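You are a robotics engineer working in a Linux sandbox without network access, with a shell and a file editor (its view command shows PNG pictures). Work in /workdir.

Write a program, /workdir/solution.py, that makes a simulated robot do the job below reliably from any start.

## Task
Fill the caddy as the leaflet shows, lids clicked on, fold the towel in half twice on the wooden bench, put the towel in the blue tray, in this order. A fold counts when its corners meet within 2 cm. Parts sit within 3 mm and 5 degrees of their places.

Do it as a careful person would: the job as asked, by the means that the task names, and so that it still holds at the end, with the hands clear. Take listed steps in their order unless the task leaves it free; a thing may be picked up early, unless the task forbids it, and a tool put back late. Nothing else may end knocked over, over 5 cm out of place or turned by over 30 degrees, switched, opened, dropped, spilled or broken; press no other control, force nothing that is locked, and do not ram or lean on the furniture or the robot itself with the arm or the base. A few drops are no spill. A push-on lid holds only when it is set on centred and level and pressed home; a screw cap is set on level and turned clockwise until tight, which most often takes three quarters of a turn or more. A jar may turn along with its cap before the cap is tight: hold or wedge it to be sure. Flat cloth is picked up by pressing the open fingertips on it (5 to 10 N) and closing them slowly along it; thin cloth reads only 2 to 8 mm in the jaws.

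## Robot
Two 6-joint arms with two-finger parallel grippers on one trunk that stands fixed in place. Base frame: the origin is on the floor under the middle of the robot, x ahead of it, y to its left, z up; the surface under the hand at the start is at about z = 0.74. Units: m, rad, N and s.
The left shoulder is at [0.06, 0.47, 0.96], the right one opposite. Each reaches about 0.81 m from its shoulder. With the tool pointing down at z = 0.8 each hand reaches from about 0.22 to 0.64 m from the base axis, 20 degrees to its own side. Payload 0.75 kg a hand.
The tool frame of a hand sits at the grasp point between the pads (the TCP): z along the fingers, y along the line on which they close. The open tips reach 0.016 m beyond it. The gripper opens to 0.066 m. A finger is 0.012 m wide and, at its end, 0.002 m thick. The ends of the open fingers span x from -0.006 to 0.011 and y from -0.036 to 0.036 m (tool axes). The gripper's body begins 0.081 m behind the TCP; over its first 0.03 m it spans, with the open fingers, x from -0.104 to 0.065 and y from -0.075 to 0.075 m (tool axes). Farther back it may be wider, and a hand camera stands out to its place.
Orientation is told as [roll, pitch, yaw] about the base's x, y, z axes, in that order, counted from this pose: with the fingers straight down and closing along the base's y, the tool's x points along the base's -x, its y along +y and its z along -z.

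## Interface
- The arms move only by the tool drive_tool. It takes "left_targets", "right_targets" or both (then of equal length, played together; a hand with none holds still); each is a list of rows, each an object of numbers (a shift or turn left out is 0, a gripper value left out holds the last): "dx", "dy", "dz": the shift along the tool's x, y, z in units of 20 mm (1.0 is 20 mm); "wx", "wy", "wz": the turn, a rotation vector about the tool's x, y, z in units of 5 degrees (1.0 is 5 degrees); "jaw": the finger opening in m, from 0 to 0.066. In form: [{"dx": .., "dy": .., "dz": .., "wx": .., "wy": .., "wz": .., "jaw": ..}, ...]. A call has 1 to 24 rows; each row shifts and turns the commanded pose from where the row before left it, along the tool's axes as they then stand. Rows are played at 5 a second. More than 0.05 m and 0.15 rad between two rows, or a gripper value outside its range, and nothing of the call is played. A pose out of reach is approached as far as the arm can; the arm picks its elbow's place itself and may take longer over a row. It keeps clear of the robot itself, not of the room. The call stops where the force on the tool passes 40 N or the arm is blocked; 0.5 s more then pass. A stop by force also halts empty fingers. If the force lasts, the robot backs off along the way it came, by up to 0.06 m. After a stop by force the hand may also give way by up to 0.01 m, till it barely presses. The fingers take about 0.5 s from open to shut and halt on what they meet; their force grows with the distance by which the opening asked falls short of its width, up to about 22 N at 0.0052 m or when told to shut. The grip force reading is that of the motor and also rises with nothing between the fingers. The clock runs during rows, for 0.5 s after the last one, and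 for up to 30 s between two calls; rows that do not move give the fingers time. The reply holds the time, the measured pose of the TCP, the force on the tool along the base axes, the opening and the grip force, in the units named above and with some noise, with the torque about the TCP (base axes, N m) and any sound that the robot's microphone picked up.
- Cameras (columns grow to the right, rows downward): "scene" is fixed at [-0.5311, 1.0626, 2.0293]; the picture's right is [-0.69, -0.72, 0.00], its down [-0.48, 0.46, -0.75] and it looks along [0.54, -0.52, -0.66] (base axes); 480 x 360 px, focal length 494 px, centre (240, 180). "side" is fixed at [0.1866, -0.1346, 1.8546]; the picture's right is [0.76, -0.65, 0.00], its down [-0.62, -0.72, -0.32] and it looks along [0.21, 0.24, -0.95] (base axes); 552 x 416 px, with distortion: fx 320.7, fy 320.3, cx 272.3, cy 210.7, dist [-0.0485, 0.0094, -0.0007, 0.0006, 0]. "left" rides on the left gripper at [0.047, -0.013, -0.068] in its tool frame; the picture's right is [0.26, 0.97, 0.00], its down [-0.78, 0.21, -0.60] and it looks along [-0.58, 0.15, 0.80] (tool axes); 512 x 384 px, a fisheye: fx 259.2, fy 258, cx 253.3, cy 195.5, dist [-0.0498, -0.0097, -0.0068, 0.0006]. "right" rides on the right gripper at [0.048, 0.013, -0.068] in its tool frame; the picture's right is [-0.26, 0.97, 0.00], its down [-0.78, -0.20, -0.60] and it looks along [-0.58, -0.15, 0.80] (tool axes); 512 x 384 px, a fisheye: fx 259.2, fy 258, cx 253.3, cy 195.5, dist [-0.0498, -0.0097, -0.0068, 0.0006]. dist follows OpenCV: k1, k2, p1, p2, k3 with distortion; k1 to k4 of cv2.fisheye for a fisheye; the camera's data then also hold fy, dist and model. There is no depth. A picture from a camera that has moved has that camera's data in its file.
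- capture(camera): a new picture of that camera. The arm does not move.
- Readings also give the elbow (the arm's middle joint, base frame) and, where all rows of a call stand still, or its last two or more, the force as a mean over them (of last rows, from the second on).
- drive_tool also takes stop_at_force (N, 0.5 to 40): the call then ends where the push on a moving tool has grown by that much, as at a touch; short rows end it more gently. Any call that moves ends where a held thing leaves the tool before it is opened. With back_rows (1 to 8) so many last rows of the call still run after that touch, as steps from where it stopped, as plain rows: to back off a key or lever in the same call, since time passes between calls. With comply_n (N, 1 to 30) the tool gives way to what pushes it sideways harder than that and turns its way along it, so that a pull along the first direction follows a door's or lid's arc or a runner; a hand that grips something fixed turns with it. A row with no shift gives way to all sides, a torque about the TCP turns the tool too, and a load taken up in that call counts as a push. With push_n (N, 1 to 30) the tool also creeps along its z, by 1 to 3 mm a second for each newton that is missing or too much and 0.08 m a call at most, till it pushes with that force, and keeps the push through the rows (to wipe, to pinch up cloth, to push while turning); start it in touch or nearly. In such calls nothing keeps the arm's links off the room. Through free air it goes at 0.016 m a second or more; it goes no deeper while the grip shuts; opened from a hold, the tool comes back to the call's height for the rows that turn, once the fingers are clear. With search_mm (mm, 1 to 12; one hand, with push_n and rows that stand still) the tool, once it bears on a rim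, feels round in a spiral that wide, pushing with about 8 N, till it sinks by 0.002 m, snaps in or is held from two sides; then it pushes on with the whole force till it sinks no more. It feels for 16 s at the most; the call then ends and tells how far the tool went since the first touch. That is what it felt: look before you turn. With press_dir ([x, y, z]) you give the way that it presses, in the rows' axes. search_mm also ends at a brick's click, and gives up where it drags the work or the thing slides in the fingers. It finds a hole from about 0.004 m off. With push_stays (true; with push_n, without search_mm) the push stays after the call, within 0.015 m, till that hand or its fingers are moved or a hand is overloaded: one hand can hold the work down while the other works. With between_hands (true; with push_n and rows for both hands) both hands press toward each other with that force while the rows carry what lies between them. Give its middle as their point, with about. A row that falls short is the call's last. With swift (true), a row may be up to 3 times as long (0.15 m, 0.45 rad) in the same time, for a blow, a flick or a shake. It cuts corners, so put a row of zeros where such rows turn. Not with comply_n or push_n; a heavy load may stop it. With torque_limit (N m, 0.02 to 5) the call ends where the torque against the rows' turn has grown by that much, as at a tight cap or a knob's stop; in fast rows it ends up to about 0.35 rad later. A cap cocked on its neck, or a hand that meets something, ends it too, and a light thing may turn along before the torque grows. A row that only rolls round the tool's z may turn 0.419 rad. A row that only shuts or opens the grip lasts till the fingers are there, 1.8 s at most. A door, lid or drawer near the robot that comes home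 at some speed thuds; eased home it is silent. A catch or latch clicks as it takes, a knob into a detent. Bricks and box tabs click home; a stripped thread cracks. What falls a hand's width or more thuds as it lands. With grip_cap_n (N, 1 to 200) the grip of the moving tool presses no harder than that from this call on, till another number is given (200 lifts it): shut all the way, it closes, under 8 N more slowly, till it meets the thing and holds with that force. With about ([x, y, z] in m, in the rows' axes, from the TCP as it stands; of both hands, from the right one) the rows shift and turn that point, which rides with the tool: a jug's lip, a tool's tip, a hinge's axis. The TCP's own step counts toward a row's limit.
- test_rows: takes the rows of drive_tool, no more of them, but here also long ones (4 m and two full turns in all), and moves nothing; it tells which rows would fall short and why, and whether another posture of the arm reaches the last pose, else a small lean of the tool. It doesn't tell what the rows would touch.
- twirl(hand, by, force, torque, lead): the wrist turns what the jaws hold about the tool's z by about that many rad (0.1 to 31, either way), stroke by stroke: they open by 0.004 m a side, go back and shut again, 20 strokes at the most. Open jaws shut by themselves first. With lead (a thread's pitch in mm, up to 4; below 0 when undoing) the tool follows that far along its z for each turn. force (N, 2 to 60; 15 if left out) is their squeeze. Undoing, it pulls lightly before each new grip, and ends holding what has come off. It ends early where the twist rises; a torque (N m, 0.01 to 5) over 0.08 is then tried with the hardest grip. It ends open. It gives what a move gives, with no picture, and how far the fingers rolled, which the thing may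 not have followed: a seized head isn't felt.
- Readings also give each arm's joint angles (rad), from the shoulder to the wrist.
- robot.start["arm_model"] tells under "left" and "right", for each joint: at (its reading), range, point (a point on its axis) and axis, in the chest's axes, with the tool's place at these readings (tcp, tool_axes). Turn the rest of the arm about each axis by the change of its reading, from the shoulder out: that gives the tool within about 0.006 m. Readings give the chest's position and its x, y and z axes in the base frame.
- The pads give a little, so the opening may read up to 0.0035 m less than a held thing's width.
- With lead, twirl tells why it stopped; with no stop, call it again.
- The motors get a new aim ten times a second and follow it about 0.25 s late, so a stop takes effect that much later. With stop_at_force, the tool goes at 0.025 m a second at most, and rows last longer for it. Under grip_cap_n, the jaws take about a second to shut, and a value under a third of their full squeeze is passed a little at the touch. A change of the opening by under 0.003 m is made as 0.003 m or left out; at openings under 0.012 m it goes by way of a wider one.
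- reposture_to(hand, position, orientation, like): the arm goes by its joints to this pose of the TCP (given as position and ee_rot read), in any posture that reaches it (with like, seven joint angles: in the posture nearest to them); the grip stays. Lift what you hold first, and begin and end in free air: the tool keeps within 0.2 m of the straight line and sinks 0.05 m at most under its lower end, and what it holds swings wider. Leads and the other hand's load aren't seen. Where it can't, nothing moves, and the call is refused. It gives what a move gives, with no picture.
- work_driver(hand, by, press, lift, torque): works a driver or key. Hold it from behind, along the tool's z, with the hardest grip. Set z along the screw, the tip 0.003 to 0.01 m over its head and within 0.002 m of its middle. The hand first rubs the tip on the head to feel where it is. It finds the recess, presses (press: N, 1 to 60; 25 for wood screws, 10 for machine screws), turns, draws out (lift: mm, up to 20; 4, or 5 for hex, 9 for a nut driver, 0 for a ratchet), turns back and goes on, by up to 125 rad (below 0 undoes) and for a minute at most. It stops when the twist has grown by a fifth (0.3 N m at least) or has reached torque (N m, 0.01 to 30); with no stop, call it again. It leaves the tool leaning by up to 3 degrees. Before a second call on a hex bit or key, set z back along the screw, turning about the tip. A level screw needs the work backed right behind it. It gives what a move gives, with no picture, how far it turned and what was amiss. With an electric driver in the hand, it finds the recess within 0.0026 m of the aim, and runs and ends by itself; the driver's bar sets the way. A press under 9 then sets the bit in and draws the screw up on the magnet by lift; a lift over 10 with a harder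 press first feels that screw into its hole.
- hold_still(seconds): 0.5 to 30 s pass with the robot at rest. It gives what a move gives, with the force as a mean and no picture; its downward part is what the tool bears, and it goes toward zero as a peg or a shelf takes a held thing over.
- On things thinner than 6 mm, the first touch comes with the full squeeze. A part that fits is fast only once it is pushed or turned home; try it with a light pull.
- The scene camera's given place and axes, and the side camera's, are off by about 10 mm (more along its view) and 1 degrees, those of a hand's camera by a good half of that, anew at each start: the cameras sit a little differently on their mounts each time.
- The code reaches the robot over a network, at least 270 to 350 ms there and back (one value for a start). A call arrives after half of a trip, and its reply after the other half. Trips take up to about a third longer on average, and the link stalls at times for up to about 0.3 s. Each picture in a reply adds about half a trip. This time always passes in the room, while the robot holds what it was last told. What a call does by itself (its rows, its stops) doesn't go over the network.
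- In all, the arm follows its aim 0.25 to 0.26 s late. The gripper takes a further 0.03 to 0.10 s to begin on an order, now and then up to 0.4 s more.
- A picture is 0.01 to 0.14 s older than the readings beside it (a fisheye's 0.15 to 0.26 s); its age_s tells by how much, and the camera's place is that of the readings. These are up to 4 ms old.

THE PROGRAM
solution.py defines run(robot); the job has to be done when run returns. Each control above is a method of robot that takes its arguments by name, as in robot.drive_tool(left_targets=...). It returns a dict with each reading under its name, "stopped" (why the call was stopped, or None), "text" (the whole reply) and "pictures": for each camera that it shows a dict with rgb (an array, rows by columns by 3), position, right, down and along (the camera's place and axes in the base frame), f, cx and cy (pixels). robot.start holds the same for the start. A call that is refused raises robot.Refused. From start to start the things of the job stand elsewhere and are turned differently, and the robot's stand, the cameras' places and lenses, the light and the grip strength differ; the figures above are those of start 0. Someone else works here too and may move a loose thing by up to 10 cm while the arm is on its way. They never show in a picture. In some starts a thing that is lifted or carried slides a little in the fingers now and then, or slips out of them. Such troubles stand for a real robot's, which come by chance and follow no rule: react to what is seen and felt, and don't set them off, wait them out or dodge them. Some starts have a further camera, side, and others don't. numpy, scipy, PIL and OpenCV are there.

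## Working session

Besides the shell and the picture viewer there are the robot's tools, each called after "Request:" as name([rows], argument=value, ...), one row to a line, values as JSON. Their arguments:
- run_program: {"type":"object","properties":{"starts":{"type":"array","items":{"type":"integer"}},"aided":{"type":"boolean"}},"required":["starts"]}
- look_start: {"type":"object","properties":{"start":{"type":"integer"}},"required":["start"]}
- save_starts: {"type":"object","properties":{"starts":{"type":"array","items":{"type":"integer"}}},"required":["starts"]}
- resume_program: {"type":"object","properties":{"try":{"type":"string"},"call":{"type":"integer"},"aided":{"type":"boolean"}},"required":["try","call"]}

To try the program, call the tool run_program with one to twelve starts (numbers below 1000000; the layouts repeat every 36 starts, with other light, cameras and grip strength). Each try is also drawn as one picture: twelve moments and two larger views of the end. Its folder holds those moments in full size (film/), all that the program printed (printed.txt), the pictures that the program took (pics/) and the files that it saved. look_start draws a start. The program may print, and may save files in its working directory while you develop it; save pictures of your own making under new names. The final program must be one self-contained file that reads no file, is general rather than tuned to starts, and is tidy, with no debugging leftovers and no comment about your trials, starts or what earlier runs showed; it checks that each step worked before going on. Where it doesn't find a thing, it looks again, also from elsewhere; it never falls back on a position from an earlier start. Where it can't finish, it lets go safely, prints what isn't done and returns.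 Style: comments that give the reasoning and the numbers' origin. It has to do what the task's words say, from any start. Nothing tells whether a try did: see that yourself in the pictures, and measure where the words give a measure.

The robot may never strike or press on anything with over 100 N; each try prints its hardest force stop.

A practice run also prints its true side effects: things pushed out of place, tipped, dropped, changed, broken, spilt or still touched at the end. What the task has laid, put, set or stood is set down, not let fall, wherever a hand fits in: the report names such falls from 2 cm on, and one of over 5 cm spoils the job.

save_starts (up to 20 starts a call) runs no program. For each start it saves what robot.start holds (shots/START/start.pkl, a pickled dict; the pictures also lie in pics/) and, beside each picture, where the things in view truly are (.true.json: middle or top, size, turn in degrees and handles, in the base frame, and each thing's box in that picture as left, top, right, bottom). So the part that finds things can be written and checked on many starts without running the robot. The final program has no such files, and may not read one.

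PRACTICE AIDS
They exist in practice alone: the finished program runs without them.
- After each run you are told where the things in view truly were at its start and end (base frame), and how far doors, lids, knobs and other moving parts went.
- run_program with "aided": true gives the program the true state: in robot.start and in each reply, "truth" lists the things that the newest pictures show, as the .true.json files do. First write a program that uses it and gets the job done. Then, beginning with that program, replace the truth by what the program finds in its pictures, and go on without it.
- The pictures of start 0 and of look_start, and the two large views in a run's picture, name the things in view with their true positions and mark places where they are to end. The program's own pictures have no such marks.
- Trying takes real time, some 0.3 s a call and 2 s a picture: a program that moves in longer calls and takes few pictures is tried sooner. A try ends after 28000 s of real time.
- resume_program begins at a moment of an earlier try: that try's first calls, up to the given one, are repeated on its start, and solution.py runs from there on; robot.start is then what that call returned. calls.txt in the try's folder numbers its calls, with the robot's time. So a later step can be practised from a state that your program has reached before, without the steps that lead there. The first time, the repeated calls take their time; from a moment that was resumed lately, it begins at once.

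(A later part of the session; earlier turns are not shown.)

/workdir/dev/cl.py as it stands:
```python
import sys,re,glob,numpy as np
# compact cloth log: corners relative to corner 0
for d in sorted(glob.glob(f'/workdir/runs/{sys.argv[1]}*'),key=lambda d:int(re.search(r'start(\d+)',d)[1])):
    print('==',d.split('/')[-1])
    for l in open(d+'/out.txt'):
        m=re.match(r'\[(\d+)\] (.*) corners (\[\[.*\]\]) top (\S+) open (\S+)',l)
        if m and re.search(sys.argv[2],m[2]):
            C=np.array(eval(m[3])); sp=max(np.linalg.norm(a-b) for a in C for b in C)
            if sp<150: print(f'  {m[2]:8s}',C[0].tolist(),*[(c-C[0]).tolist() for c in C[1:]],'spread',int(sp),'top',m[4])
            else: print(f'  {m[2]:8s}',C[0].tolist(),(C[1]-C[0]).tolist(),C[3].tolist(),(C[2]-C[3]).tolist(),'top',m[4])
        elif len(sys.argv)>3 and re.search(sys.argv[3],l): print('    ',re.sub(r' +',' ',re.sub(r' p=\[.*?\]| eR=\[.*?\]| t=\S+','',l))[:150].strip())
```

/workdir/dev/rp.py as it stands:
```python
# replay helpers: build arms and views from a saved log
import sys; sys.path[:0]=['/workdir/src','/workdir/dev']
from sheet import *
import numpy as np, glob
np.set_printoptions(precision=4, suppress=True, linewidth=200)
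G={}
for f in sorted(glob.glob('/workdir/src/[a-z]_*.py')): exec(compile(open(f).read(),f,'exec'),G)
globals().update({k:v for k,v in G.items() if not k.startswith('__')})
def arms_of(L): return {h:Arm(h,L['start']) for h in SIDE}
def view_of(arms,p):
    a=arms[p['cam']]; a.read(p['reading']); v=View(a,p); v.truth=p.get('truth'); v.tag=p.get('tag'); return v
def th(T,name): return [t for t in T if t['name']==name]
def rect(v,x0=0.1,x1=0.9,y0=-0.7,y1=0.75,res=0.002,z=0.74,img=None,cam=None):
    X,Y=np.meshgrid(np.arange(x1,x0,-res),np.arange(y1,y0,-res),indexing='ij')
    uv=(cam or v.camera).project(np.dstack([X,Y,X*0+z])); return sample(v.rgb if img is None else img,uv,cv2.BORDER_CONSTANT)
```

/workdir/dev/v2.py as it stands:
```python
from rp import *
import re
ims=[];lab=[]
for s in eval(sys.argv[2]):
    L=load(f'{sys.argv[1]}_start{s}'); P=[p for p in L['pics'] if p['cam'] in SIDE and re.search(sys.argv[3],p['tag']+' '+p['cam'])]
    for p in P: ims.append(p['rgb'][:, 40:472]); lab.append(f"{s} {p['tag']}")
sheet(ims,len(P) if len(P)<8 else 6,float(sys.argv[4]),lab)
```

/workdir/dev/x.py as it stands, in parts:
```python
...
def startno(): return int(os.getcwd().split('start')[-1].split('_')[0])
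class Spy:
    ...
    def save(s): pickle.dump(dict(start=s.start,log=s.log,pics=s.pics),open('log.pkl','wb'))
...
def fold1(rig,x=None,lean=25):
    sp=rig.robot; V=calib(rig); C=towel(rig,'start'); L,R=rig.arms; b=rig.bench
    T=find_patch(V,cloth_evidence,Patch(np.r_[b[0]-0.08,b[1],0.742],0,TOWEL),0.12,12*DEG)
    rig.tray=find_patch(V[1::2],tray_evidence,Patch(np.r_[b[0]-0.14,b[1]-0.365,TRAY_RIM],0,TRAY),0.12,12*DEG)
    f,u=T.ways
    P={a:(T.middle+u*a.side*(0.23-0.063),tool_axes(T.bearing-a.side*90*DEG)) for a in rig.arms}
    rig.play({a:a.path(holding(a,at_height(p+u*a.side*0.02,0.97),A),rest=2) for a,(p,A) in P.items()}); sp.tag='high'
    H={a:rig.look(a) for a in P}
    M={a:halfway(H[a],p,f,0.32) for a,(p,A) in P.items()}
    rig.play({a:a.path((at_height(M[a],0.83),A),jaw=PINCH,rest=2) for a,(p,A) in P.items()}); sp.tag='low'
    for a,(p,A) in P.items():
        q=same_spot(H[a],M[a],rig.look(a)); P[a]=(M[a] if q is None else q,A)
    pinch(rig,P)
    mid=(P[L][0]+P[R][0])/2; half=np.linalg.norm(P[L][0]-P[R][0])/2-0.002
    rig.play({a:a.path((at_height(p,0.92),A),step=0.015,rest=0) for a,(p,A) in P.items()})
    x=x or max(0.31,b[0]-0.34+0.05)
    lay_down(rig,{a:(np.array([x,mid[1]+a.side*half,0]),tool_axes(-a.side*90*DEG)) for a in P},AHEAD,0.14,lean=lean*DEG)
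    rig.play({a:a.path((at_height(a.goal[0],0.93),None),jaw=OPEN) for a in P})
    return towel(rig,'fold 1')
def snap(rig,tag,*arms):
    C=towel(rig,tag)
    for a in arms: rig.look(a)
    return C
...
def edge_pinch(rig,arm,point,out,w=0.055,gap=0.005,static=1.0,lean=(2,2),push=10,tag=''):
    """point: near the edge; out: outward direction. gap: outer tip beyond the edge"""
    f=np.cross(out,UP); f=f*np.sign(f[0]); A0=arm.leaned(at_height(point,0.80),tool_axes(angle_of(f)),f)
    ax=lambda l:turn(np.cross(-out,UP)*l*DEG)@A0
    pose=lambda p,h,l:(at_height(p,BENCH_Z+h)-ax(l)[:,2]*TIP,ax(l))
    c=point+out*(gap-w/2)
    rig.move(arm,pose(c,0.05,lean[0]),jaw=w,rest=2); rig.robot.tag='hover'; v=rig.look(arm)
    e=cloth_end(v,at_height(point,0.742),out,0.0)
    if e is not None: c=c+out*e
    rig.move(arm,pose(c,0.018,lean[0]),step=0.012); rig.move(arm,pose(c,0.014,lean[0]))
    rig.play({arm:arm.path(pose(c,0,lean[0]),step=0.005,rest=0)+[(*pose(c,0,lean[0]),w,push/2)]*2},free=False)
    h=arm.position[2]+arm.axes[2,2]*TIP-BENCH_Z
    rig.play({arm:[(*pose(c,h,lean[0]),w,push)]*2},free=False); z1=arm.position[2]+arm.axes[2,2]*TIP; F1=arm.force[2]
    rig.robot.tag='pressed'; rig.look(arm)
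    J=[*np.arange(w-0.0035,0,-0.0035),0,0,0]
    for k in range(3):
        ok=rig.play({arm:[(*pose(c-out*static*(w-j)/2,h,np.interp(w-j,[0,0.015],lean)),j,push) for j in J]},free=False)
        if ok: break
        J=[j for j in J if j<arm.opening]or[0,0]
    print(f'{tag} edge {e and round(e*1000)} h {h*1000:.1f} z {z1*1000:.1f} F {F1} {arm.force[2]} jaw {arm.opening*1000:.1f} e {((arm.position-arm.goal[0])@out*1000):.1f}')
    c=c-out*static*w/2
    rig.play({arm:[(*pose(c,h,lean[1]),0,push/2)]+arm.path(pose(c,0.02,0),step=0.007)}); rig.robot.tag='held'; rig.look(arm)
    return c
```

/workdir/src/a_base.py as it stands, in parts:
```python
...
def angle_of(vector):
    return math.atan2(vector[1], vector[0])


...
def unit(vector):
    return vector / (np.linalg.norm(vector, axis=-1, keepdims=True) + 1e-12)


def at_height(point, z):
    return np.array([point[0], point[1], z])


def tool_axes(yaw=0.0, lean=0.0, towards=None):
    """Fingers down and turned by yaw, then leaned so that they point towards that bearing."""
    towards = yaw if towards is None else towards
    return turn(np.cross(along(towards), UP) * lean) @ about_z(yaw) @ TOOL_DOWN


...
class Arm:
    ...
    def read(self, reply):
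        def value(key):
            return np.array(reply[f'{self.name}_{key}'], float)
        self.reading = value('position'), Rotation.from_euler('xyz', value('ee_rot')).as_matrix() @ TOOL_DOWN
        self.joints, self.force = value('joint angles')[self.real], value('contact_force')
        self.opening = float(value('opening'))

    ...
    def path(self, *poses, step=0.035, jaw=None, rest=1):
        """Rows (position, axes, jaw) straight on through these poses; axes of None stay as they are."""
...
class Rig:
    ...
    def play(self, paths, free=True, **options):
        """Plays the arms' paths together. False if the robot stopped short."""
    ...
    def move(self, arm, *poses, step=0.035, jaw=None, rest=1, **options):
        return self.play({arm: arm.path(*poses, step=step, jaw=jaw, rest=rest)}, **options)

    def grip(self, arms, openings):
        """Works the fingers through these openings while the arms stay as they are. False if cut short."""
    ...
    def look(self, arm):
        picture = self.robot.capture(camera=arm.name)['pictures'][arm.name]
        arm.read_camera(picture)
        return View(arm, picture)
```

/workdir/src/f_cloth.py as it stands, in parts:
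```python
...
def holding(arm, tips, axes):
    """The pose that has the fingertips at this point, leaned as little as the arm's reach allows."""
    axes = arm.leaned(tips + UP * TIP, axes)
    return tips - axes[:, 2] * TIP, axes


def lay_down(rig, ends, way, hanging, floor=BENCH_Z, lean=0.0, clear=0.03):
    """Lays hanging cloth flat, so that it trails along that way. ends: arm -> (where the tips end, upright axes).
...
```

Request:
run_program(starts=[3,43,80,130,147,184], aided=true)

```text
start 3: the program ran to its end; ended at 168 s after 89 calls; force stops 0; side effects: none; picture: runs/016_start3/film.png
truly, at the start (base frame, m): topping caddy middle [0.272, 0.323, 0.755], turned -91.0 degrees; syrup bottle middle [0.478, 0.332, 0.799], turned 111.0 degrees; oil bottle middle [0.569, 0.428, 0.799], turned 66.0 degrees; sugar shaker middle [0.389, 0.399, 0.772], turned 84.0 degrees; cocoa shaker middle [0.486, 0.532, 0.772], turned -131.0 degrees; bottle lid middle [0.453, 0.456, 0.757], turned 95.0 degrees; bottle lid middle [0.381, 0.471, 0.757], turned 12.0 degrees; shaker lid middle [0.383, 0.283, 0.747], turned -26.0 degrees; shaker lid middle [0.645, 0.349, 0.747], turned -134.0 degrees; towel middle [0.402, 0.004, 0.741], its own corners [[0.236, -0.229, 0.741], [0.554, -0.233, 0.741], [0.561, 0.229, 0.741], [0.244, 0.232, 0.743]], 100% lying open; wooden bench top [0.51, 0.0, 0.74], turned -90.0 degrees; blue tray top [0.365, -0.365, 0.745], turned -90.0 degrees; topping set leaflet middle [0.728, 0.064, 0.873], turned -96.0 degrees; blue tray middle [0.365, -0.365, 0.755], turned -90.0 degrees
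truly, at the end (base frame, m): topping caddy middle [0.272, 0.323, 0.755], turned -91.0 degrees; syrup bottle middle [0.478, 0.332, 0.799], turned 111.0 degrees; oil bottle middle [0.569, 0.428, 0.799], turned 66.0 degrees; sugar shaker middle [0.389, 0.399, 0.772], turned 84.0 degrees; cocoa shaker middle [0.486, 0.532, 0.772], turned -131.0 degrees; bottle lid middle [0.453, 0.456, 0.757], turned 95.0 degrees; bottle lid middle [0.381, 0.471, 0.757], turned 12.0 degrees; shaker lid middle [0.383, 0.283, 0.747], turned -26.0 degrees; shaker lid middle [0.645, 0.349, 0.747], turned -134.0 degrees; towel middle [0.332, -0.123, 0.747], its own corners [[0.364, -0.145, 0.746], [0.371, -0.14, 0.749], [0.423, -0.03, 0.743], [0.421, -0.031, 0.741]], 26% lying open; wooden bench top [0.51, 0.0, 0.74], turned -90.0 degrees; blue tray top [0.365, -0.365, 0.745], turned -90.0 degrees; blue tray middle [0.365, -0.365, 0.755], turned -90.0 degrees; topping set leaflet middle [0.728, 0.064, 0.873], turned -96.0 degrees

start 43: the program ran to its end; ended at 215 s after 111 calls; force stops 0; side effects: none; picture: runs/016_start43/film.png
truly, at the start (base frame, m): topping caddy middle [0.368, 0.35, 0.755], turned -89.0 degrees; syrup bottle middle [0.695, 0.238, 0.799], turned 51.0 degrees; oil bottle middle [0.442, 0.468, 0.799], turned 106.0 degrees; sugar shaker middle [0.619, 0.446, 0.772], turned 172.0 degrees; cocoa shaker middle [0.533, 0.55, 0.772], turned -130.0 degrees; bottle lid middle [0.517, 0.301, 0.757], turned 62.0 degrees; bottle lid middle [0.556, 0.364, 0.757], turned 12.0 degrees; shaker lid middle [0.601, 0.284, 0.747], turned -30.0 degrees; shaker lid middle [0.609, 0.561, 0.747], turned 74.0 degrees; towel middle [0.532, -0.008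, 0.741], its own corners [[0.365, -0.24, 0.741], [0.683, -0.245, 0.741], [0.692, 0.216, 0.741], [0.375, 0.221, 0.743]], 100% lying open; wooden bench top [0.61, 0.0, 0.74], turned -90.0 degrees; blue tray top [0.465, -0.365, 0.745], turned -90.0 degrees
truly, at the end (base frame, m): topping caddy middle [0.368, 0.35, 0.755], turned -89.0 degrees; syrup bottle middle [0.695, 0.238, 0.799], turned 51.0 degrees; oil bottle middle [0.442, 0.468, 0.799], turned 106.0 degrees; sugar shaker middle [0.619, 0.446, 0.772], turned 172.0 degrees; cocoa shaker middle [0.533, 0.55, 0.772], turned -130.0 degrees; bottle lid middle [0.517, 0.301, 0.757], turned 62.0 degrees; bottle lid middle [0.556, 0.364, 0.757], turned 12.0 degrees; shaker lid middle [0.601, 0.284, 0.747], turned -30.0 degrees; shaker lid middle [0.609, 0.561, 0.747], turned 74.0 degrees; towel middle [0.469, -0.376, 0.757], its own corners [[0.38, -0.308, 0.766], [0.373, -0.301, 0.763], [0.36, -0.293, 0.746], [0.509, -0.362, 0.746]], 24% lying open; wooden bench top [0.61, 0.0, 0.74], turned -90.0 degrees; blue tray top [0.466, -0.369, 0.745], turned -89.0 degrees; blue tray middle [0.466, -0.369, 0.755], turned -89.0 degrees

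start 80: the program ran to its end; ended at 166 s after 89 calls; force stops 0; side effects: none; picture: runs/016_start80/film.png
truly, at the start (base frame, m): topping caddy middle [0.323, 0.341, 0.755], turned -92.0 degrees; syrup bottle middle [0.457, 0.288, 0.799], turned -13.0 degrees; oil bottle middle [0.354, 0.464, 0.799], turned 172.0 degrees; sugar shaker middle [0.677, 0.442, 0.772], turned -91.0 degrees; cocoa shaker middle [0.67, 0.264, 0.772], turned -142.0 degrees; bottle lid middle [0.579, 0.366, 0.757], turned 149.0 degrees; bottle lid middle [0.54, 0.429, 0.757], turned -177.0 degrees; shaker lid middle [0.598, 0.259, 0.747], turned -77.0 degrees; shaker lid middle [0.526, 0.294, 0.747], turned -19.0 degrees; towel middle [0.442, -0.055, 0.741], its own corners [[0.281, -0.292, 0.741], [0.599, -0.288, 0.741], [0.596, 0.173, 0.741], [0.279, 0.17, 0.743]], 100% lying open; wooden bench top [0.56, -0.05, 0.74], turned -90.0 degrees; blue tray top [0.415, -0.415, 0.745], turned -90.0 degrees
truly, at the end (base frame, m): topping caddy middle [0.323, 0.341, 0.755], turned -92.0 degrees; syrup bottle middle [0.457, 0.288, 0.799], turned -13.0 degrees; oil bottle middle [0.354, 0.464, 0.799], turned 172.0 degrees; sugar shaker middle [0.677, 0.442, 0.772], turned -91.0 degrees; cocoa shaker middle [0.67, 0.264, 0.772], turned -142.0 degrees; bottle lid middle [0.579, 0.366, 0.757], turned 149.0 degrees; bottle lid middle [0.54, 0.429, 0.757], turned -177.0 degrees; shaker lid middle [0.598, 0.259, 0.747], turned -77.0 degrees; shaker lid middle [0.526, 0.294, 0.747], turned -19.0 degrees; towel middle [0.344, -0.175, 0.746], its own corners [[0.405, -0.143, 0.749], [0.387, -0.064, 0.748], [0.43, -0.068, 0.743], [0.431, -0.074, 0.741]], 27%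 lying open; wooden bench top [0.56, -0.05, 0.74], turned -90.0 degrees; blue tray top [0.416, -0.424, 0.745], turned -89.0 degrees; blue tray middle [0.416, -0.424, 0.755], turned -89.0 degrees

start 130: the program ran to its end; ended at 97 s after 45 calls; force stops 0; side effects: tea towel is still touched; picture: runs/016_start130/film.png
truly, at the start (base frame, m): topping caddy middle [0.393, 0.335, 0.755], turned -90.0 degrees; syrup bottle middle [0.577, 0.313, 0.799], turned 71.0 degrees; oil bottle middle [0.533, 0.416, 0.799], turned -102.0 degrees; sugar shaker middle [0.674, 0.29, 0.772], turned -31.0 degrees; cocoa shaker middle [0.591, 0.566, 0.772], turned 3.0 degrees; bottle lid middle [0.664, 0.438, 0.757], turned 148.0 degrees; bottle lid middle [0.5, 0.282, 0.757], turned -155.0 degrees; shaker lid middle [0.436, 0.478, 0.747], turned -43.0 degrees; shaker lid middle [0.329, 0.489, 0.747], turned 170.0 degrees; towel middle [0.547, 0.004, 0.741], its own corners [[0.371, -0.221, 0.741], [0.688, -0.239, 0.741], [0.717, 0.22, 0.741], [0.401, 0.239, 0.743]], 100% lying open; wooden bench top [0.61, 0.0, 0.74], turned -90.0 degrees; blue tray top [0.465, -0.365, 0.745], turned -90.0 degrees; blue tray middle [0.465, -0.365, 0.755], turned -90.0 degrees
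truly, at the end (base frame, m): topping caddy middle [0.393, 0.335, 0.755], turned -90.0 degrees; syrup bottle middle [0.577, 0.313, 0.799], turned 71.0 degrees; oil bottle middle [0.533, 0.416, 0.799], turned -102.0 degrees; sugar shaker middle [0.674, 0.29, 0.772], turned -31.0 degrees; cocoa shaker middle [0.591, 0.566, 0.772], turned 3.0 degrees; bottle lid middle [0.664, 0.438, 0.757], turned 148.0 degrees; bottle lid middle [0.5, 0.282, 0.757], turned -155.0 degrees; shaker lid middle [0.436, 0.478, 0.747], turned -43.0 degrees; shaker lid middle [0.329, 0.489, 0.747], turned 170.0 degrees; towel middle [0.382, -0.011, 0.757], its own corners [[0.467, -0.204, 0.743], [0.392, -0.178, 0.791], [0.452, 0.204, 0.742], [0.452, 0.197, 0.741]], 43% lying open; wooden bench top [0.61, 0.0, 0.74], turned -90.0 degrees; blue tray top [0.465, -0.365, 0.745], turned -90.0 degrees; blue tray middle [0.465, -0.365, 0.755], turned -90.0 degrees; topping set leaflet middle [0.807, -0.002, 0.873], turned -96.0 degrees

start 147: the program ran to its end; ended at 150 s after 81 calls; force stops 6, the hardest at 50 N; side effects: tea towel is still touched; picture: runs/016_start147/film.png
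truly, at the start (base frame, m): topping caddy middle [0.272, 0.323, 0.755], turned -91.0 degrees; syrup bottle middle [0.478, 0.332, 0.799], turned 111.0 degrees; oil bottle middle [0.569, 0.428, 0.799], turned 66.0 degrees; sugar shaker middle [0.389, 0.399, 0.772], turned 84.0 degrees; cocoa shaker middle [0.486, 0.532, 0.772], turned -131.0 degrees; bottle lid middle [0.453, 0.456, 0.757], turned 95.0 degrees; bottle lid middle [0.381, 0.471, 0.757], turned 12.0 degrees; shaker lid middle [0.383, 0.283, 0.747], turned -26.0 degrees; shaker lid middle [0.645, 0.349, 0.747], turned -134.0 degrees; towel middle [0.402, 0.004, 0.741], its own corners [[0.236, -0.229, 0.741], [0.554, -0.233, 0.741], [0.561, 0.229, 0.741], [0.244, 0.232, 0.743]], 100% lying open; wooden bench top [0.51, 0.0, 0.74], turned -90.0 degrees; blue tray top [0.365, -0.365, 0.745], turned -90.0 degrees; topping set leaflet middle [0.728, 0.064, 0.873], turned -96.0 degrees; blue tray middle [0.365, -0.365, 0.755], turned -90.0 degrees
truly, at the end (base frame, m): topping caddy middle [0.272, 0.323, 0.755], turned -91.0 degrees; syrup bottle middle [0.478, 0.332, 0.799], turned 111.0 degrees; oil bottle middle [0.569, 0.428, 0.799], turned 66.0 degrees; sugar shaker middle [0.389, 0.399, 0.772], turned 84.0 degrees; cocoa shaker middle [0.486, 0.532, 0.772], turned -131.0 degrees; bottle lid middle [0.453, 0.456, 0.757], turned 95.0 degrees; bottle lid middle [0.381, 0.471, 0.757], turned 12.0 degrees; shaker lid middle [0.383, 0.283, 0.747], turned -26.0 degrees; shaker lid middle [0.645, 0.349, 0.747], turned -134.0 degrees; towel middle [0.36, -0.046, 0.755], its own corners [[0.416, -0.256, 0.773], [0.328, -0.185, 0.804], [0.447, 0.164, 0.743], [0.446, 0.162, 0.741]], 45% lying open;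 wooden bench top [0.51, 0.0, 0.74], turned -90.0 degrees; blue tray top [0.372, -0.365, 0.745], turned -90.0 degrees; blue tray middle [0.372, -0.365, 0.755], turned -90.0 degrees; topping set leaflet middle [0.728, 0.064, 0.873], turned -96.0 degrees

start 184: the program ran to its end; ended at 176 s after 89 calls; force stops 0; side effects: none; picture: runs/016_start184/film.png
truly, at the start (base frame, m): topping caddy middle [0.308, 0.408, 0.755], turned -85.0 degrees; syrup bottle middle [0.539, 0.469, 0.799], turned 88.0 degrees; oil bottle middle [0.344, 0.546, 0.799], turned 67.0 degrees; sugar shaker middle [0.419, 0.569, 0.772], turned -48.0 degrees; cocoa shaker middle [0.753, 0.49, 0.772], turned -7.0 degrees; bottle lid middle [0.438, 0.406, 0.757], turned -171.0 degrees; bottle lid middle [0.62, 0.515, 0.757], turned -66.0 degrees; shaker lid middle [0.527, 0.317, 0.747], turned -124.0 degrees; shaker lid middle [0.595, 0.349, 0.747], turned 77.0 degrees; towel middle [0.41, 0.055, 0.741], its own corners [[0.234, -0.171, 0.741], [0.551, -0.188, 0.741], [0.579, 0.272, 0.741], [0.262, 0.29, 0.743]], 100% lying open; wooden bench top [0.56, 0.05, 0.74], turned -90.0 degrees; blue tray top [0.415, -0.315, 0.745], turned -90.0 degrees; blue tray middle [0.415, -0.315, 0.755], turned -90.0 degrees
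truly, at the end (base frame, m): topping caddy middle [0.308, 0.408, 0.755], turned -85.0 degrees; syrup bottle middle [0.539, 0.469, 0.799], turned 88.0 degrees; oil bottle middle [0.344, 0.546, 0.799], turned 67.0 degrees; sugar shaker middle [0.419, 0.569, 0.772], turned -48.0 degrees; cocoa shaker middle [0.753, 0.49, 0.772], turned -7.0 degrees; bottle lid middle [0.438, 0.406, 0.757], turned -171.0 degrees; bottle lid middle [0.62, 0.515, 0.757], turned -66.0 degrees; shaker lid middle [0.527, 0.317, 0.747], turned -124.0 degrees; shaker lid middle [0.595, 0.349, 0.747], turned 77.0 degrees; towel middle [0.366, -0.072, 0.751], its own corners [[0.426, -0.061, 0.782], [0.422, -0.05, 0.784], [0.454, 0.007, 0.743], [0.453, 0.003, 0.741]], 24% lying open; wooden bench top [0.56, 0.05, 0.74], turned -90.0 degrees; blue tray top [0.415, -0.324, 0.745], turned -89.0 degrees; blue tray middle [0.415, -0.324, 0.755], turned -89.0 degrees; topping set leaflet middle [0.786, 0.142, 0.873], turned -95.0 degrees
```

```bash
cd /workdir; python dev/cl.py 016 'fold|lift|back|hang|tray' 'variant|two|four|FAIL|STOP|short' | cut -c1-200; python dev/v2.py 016 '(3,43,80,130,147,184)' 'pressed|held' 0.45
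```

```text
== 016_start3
     variant {}
  fold 1   [415, -244, 742] [14, 2, -1] [455, 212, 741] [0, 6, 1] top 0.758
     two edge -2 h 0.5 z 740.6 F 7.6 18.0 jaw 10.8 e 7.0
  lift     [387, -148, 870] [9, -4, -8] [455, 209, 741] [0, 6, 1] top 0.892
  back     [404, -246, 741] [7, 7, 0] [455, 209, 741] [0, 6, 1] top 0.761
     two edge -7 h 0.4 z 740.4 F 5.1 18.3 jaw 3.7 e 4.3
  lift     [343, -146, 862] [19, 1, -16] [453, 200, 741] [0, 5, 1] top 0.9
  back     [371, -241, 743] [5, 6, -2] [453, 198, 741] [2, 1, 2] top 0.761
     two edge 14 h 0.7 z 740.7 F 4.0 18.1 jaw 6.2 e 5.6
  lift     [316, -140, 809] [3, -6, 7] [453, 196, 741] [2, 1, 2] top 0.895
  fold 2   [364, -145, 746] [7, 5, 3] [59, 115, -3] [57, 114, -5] spread 129 top 0.773
== 016_start43
     variant {'lean': (0, 0)}
  fold 1   [433, -255, 742] [8, 6, -1] [463, 205, 741] [2, 4, 1] top 0.756
     two edge -3 h 1.3 z 741.3 F 9.4 18.1 jaw 5.9 e 6.7
  lift     [424, -144, 864] [5, -2, 0] [463, 202, 741] [2, 4, 1] top 0.9
  back     [411, -255, 741] [13, 3, 0] [463, 202, 741] [2, 4, 1] top 0.761
     two edge -21 h 1.8 z 741.8 F 7.4 17.4 jaw 7.8 e 5.9
  lift     [417, -130, 856] [7, 2, -5] [464, 199, 741] [2, 4, 1] top 0.891
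  back     [431, -203, 746] [8, -15, -5] [465, 194, 741] [2, 4, 1] top 0.767
     two edge 21 h 1.8 z 741.7 F 7.6 16.6 jaw 3.3 e 6.1
  lift     [419, -127, 869] [10, 0, -3] [464, 192, 741] [3, 3, 2] top 0.901
  fold 2   [424, -56, 762] [7, 19, 8] [25, 25, -19] [22, 23, -21] spread 40 top 0.786
     four edge 20 h 2.4 z 742.4 F 8.5 7.9 jaw 5.9 e 3.6
  hanging  [410, -238, 1000] [8, 21, -3] [298, -139, 819] [114, -16, 173] top 1.034
  in tray  [380, -308, 766] [-7, 7, -3] [509, -362, 746] [-149, 69, 0] top 0.799
== 016_start80
     variant {'lean': (5, 1)}
  fold 1   [431, -294, 742] [11, 8, -1] [444, 165, 741] [-3, 8, 2] top 0.756
     two edge -1 h 3.1 z 743.1 F 8.7 17.1 jaw 7.1 e 6.8
  lift     [421, -193, 863] [5, -1, -3] [443, 165, 741] [-2, 7, 2] top 0.889
  back     [419, -294, 741] [15, 5, 0] [444, 165, 741] [-3, 7, 2] top 0.76
     two edge -11 h 3.1 z 743.0 F 9.9 16.2 jaw 3.0 e 7.4
  lift     [363, -200, 858] [5, 2, -2] [443, 163, 741] [-2, 6, 2] top 0.9
  back     [417, -303, 741] [4, 8, 1] [443, 157, 741] [-2, 6, 2] top 0.769
     two edge None h 3.4 z 743.5 F 4.5 14.7 jaw 2.8 e 6.1
  lift     [391, -223, 863] [29, 18, -9] [443, 154, 741] [-2, 7, 2] top 0.889
  fold 2   [405, -143, 749] [-18, 79, -1] [25, 75, -6] [26, 69, -8] spread 81 top 0.767
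== 016_start130
     variant {'gap': -0.012, 'w': 0.05, 'static': 0, 'lean': (0, 0), 'push': 20}
  fold 1   [451, -244, 742] [25, 77, -1] [453, 214, 741] [0, 7, 1] top 0.773
     two edge 27 h 1.5 z 741.3 F 16.9 16.7 jaw 6.1 e -0.3
  lift     [470, -208, 747] [-78, 31, 43] [452, 197, 741] [0, 7, 1] top 0.884
     FAILED 0.0011
== 016_start147
     variant {'gap': 0.003, 'w': 0.05, 'static': 0}
  fold 1   [421, -243, 742] [11, 7, -1] [449, 216, 741] [0, 6, 1] top 0.756
     two edge 1 h 0.8 z 740.7 F 3.2 6.0 jaw 6.8 e -0.1
  lift     [392, -177, 871] [8, -2, -1] [448, 197, 741] [0, 6, 1] top 0.891
  back     [415, -256, 741] [12, 0, 24] [448, 187, 741] [0, 6, 1] top 0.765
     two edge None h 0.5 z 740.5 F 11.5 16.1 jaw 2.9 e 4.8
  lift     [393, -196, 860] [-3, -3, 0] [446, 164, 741] [0, 2, 2] top 0.896
  back     [397, -268, 762] [21, -16, 9] [446, 162, 741] [1, 2, 2] top 0.777
     [71] STOPPED stopped in row 2 (right hand): the force on the tool passed its limit at 48 N (the readings are from after the stop); the commanded pose
     [72] STOPPED stopped in row 3 (right hand): the force on the tool passed its limit at 47 N (the readings are from after the stop); the commanded pose
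     [73] STOPPED stopped in row 2 (right hand): the force on the tool passed its limit at 50 N (the readings are from after the stop); the commanded pose
     [75] STOPPED stopped in row 3 (right hand): the force on the tool passed its limit at 44 N (the readings are from after the stop); the commanded pose
     [76] STOPPED stopped in row 3 (right hand): the force on the tool passed its limit at 44 N (the readings are from after the stop); the commanded pose
     [77] STOPPED stopped in row 3 (right hand): the force on the tool passed its limit at 41 N (the readings are from after the stop); the commanded pose
     two edge None h 31.1 z 770.9 F 1.6 2.9 jaw 25.4 e 0.0
  lift     [416, -256, 773] [-84, 69, 30] [446, 162, 741] [1, 2, 2] top 0.865
     FAILED 0.002
== 016_start184
     variant {'push': 20}
  fold 1   [436, -187, 742] [9, 8, -1] [449, 273, 741] [0, 5, 1] top 0.756
     two edge -6 h 0.9 z 740.9 F 17.8 26.5 jaw 9.6 e 6.8
  lift     [430, -76, 871] [5, -2, 0] [449, 265, 741] [-1, 6, 1] top 0.894
  back     [422, -199, 741] [11, 6, 0] [450, 261, 741] [-1, 6, 1] top 0.764
     two edge None h 0.7 z 740.6 F 17.2 30.5 jaw 3.2 e 7.8
  lift     [376, -122, 868] [6, -2, -9] [449, 254, 741] [-1, 6, 1] top 0.902
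  back     [420, -206, 741] [12, 6, 0] [449, 253, 741] [0, 6, 1] top 0.767
     two edge -20 h 0.7 z 740.7 F 17.4 28.9 jaw 5.8 e 5.5
  lift     [405, -97, 853] [12, -3, 23] [449, 247, 741] [0, 4, 1] top 0.914
  fold 2   [426, -61, 782] [-4, 11, 2] [28, 68, -39] [27, 64, -41] spread 83 top 0.79
```

```bash
cd /workdir; python dev/v2.py 016 '(3,43,80,184)' 'pressed|held|fold 2|tray' 0.55
```

```text
(no output)
```

View /workdir/view/s.png

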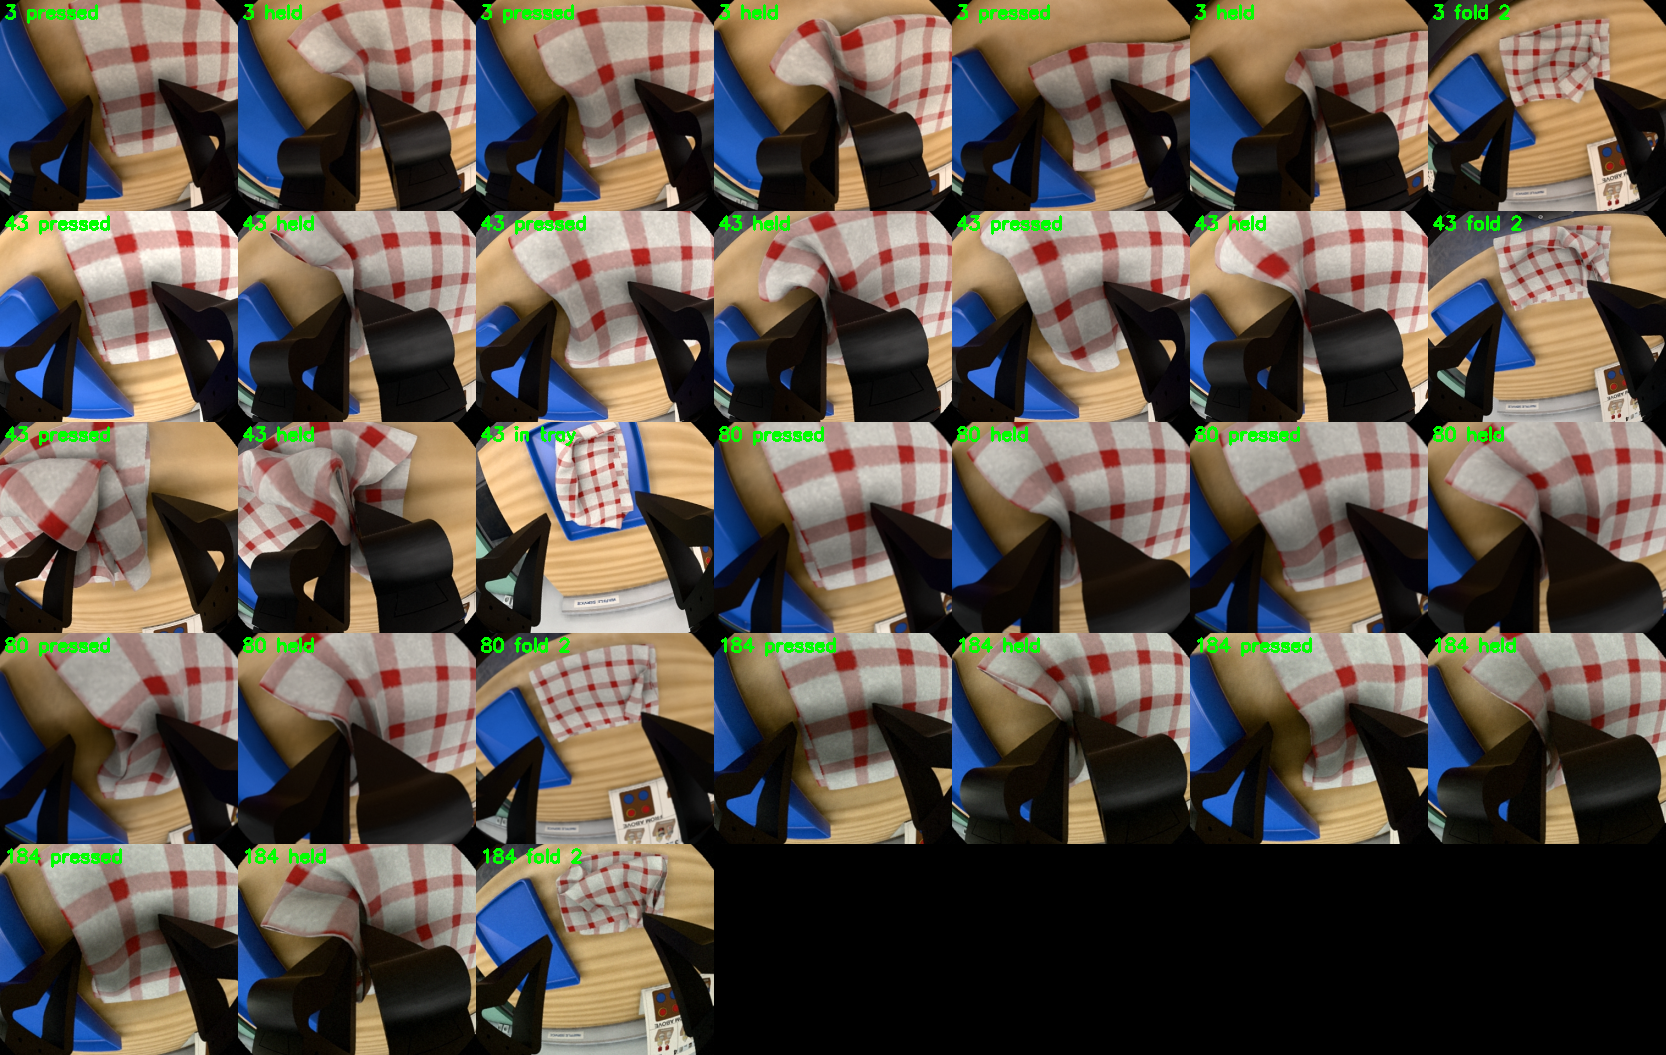

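```bash
cd /workdir; python - <<'E'
s=open('dev/x.py').read()
s=s.replace("P={a:(T.middle+u*a.side*(0.23-0.063),tool_axes(T.bearing-a.side*90*DEG)) for a in rig.arms}",
"up=lambda a,b:tool_axes(b-a.side*90*DEG,(12 if a is L else 0)*DEG,b+90*DEG)\n    P={a:(T.middle+u*a.side*(0.23-0.04),up(a,T.bearing)) for a in rig.arms}")
s=s.replace("rig.play({a:a.path(holding(a,at_height(p+u*a.side*0.02,0.97),A),rest=2) for a,(p,A) in P.items()})","rig.play({a:a.path(holding(a,at_height(p,0.97),tool_axes(T.bearing-a.side*90*DEG)),rest=2) for a,(p,A) in P.items()})")
s=s.replace("rig.play({a:a.path((at_height(M[a],0.83),A),jaw=PINCH,rest=2)","rig.play({a:a.path(holding(a,at_height(M[a],0.815),A),jaw=PINCH,rest=2)")
s=s.replace("rig.play({a:a.path((at_height(p,0.92),A),step=0.015,rest=0)","rig.play({a:a.path(holding(a,at_height(p,0.905),A),step=0.015,rest=0)")
s=s.replace("    lay_down(rig,{a:(np.array([x,mid[1]+a.side*half,0]),tool_axes(-a.side*90*DEG)) for a in P}","    mid[1]=max(mid[1],rig.tray.middle[1]+0.108+0.03+0.23)\n    lay_down(rig,{a:(np.array([x,mid[1]+a.side*half,0]),up(a,0)) for a in P}")
s=s.replace("    rig.robot.tag='pressed'; rig.look(arm)\n","")
s+='''
def release(rig,arm,way,mode):
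    g=arm.goal[0]
    if mode==0:
        rig.grip([arm],[0.01,0.02,0.03,0.03]); rig.move(arm,(g+UP*0.06,None))
    else:
        rig.play({arm:[(g+UP*h+way*b,arm.goal[1],j) for h,b,j in[(0,0,0.012),(0,0,0.02),(0.003,0,0.025),(0.01,0.003,0.025),(0.02,0.008,0.025),(0.035,0.012,0.025),(0.05,0.015,0.025),(0.06,0.015,0.025)]]})
'''
open('dev/x.py','w').write(s)
E
cat > solution.py <<'E'
exec(open('/workdir/dev/x.py').read())
def run(robot):
    sp=Spy(robot); rig=Rig(sp); n=startno()//36; L,R=rig.arms
    w,mode,h=[(0.036,0,0.016),(0.045,0,0.016),(0.055,0,0.016),(0.036,1,0.022),(0.045,1,0.022),(0.055,1,0.022)][n%6]; print('variant',w,mode,h)
    try:
        C=fold1(rig); rig.look(L); rig.look(R)
        rig.move(L,(np.array([0.40,0.30,0.98]),tool_axes(-90*DEG,-10*DEG)))
        u=unit((C[3]+C[2]-C[0]-C[1])*[1,1,0]); f=np.cross(u,UP); p=(C[0]+C[1])/2-f*0.074; B=tool_axes(angle_of(f))
        rig.move(R,(at_height(p+u*0.02,0.86),B))
        c=edge_pinch(rig,R,p,-u,w=w,gap=0.004,lean=(1.5,1.5),push=8,tag='two')
        rig.move(R,(at_height(c-u*0.04,0.80),B),(at_height(c-u*0.11,0.985),B),step=0.012,rest=2); C=snap(rig,'up')
        if min(C[0][2],C[1][2])<0.85: print('FAILED',R.opening); return
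        ue=np.cross(UP,f); e=(C[2]+C[3])/2-f*0.074-u*(w-0.012)
        rig.move(R,holding(R,at_height(e-u*0.20,0.95),B),holding(R,at_height(e-u*0.12,0.90),B),holding(R,at_height(e-u*0.04,0.82),B),holding(R,at_height(e,0.74+h),B),step=0.012,rest=2); snap(rig,'laid',R)
        release(rig,R,-u,mode)
        rig.move(R,holding(R,at_height(e-u*0.08-f*0.03,0.92),B),jaw=OPEN,rest=2); C=snap(rig,'fold 2',R)
        if np.ptp(C,0).max()>0.04: return
        w=max(w,0.045); c=edge_pinch(rig,R,C.mean(0)-f*0.075,u,w=w,gap=0.004,lean=(3,2),push=8,tag='four')
        rig.move(R,holding(R,at_height(c-u*0.0,0.80),B),holding(R,at_height(c-u*0.06,0.90),B),holding(R,at_height(c-u*0.13,0.99),B),step=0.015,rest=2); C=snap(rig,'hanging')
        if C[:,2].min()<0.85: print('FAILED',R.opening); return
        tray=rig.tray; a=tray.ways[0]; hang=0.23-w; e=tray.middle-a*(0.11-w+0.012); B=tool_axes(tray.bearing-90*DEG)
        rig.move(R,holding(R,at_height(e+a*(hang+0.04),TRAY_FLOOR+hang+0.06),B),step=0.015,rest=6)
        rig.move(R,holding(R,at_height(e+a*(hang-0.03),TRAY_FLOOR+hang-0.025),B),holding(R,at_height(e+a*0.04,TRAY_FLOOR+0.07),B),holding(R,at_height(e,TRAY_FLOOR+h),B),step=0.012,rest=2); snap(rig,'laid',R)
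        release(rig,R,a,mode)
        rig.move(R,(at_height(tray.middle-[0.05,0,0],0.97),tool_axes(0)),jaw=OPEN); snap(rig,'in tray',R)
    finally: sp.save()
E
```

```text
(no output)
```

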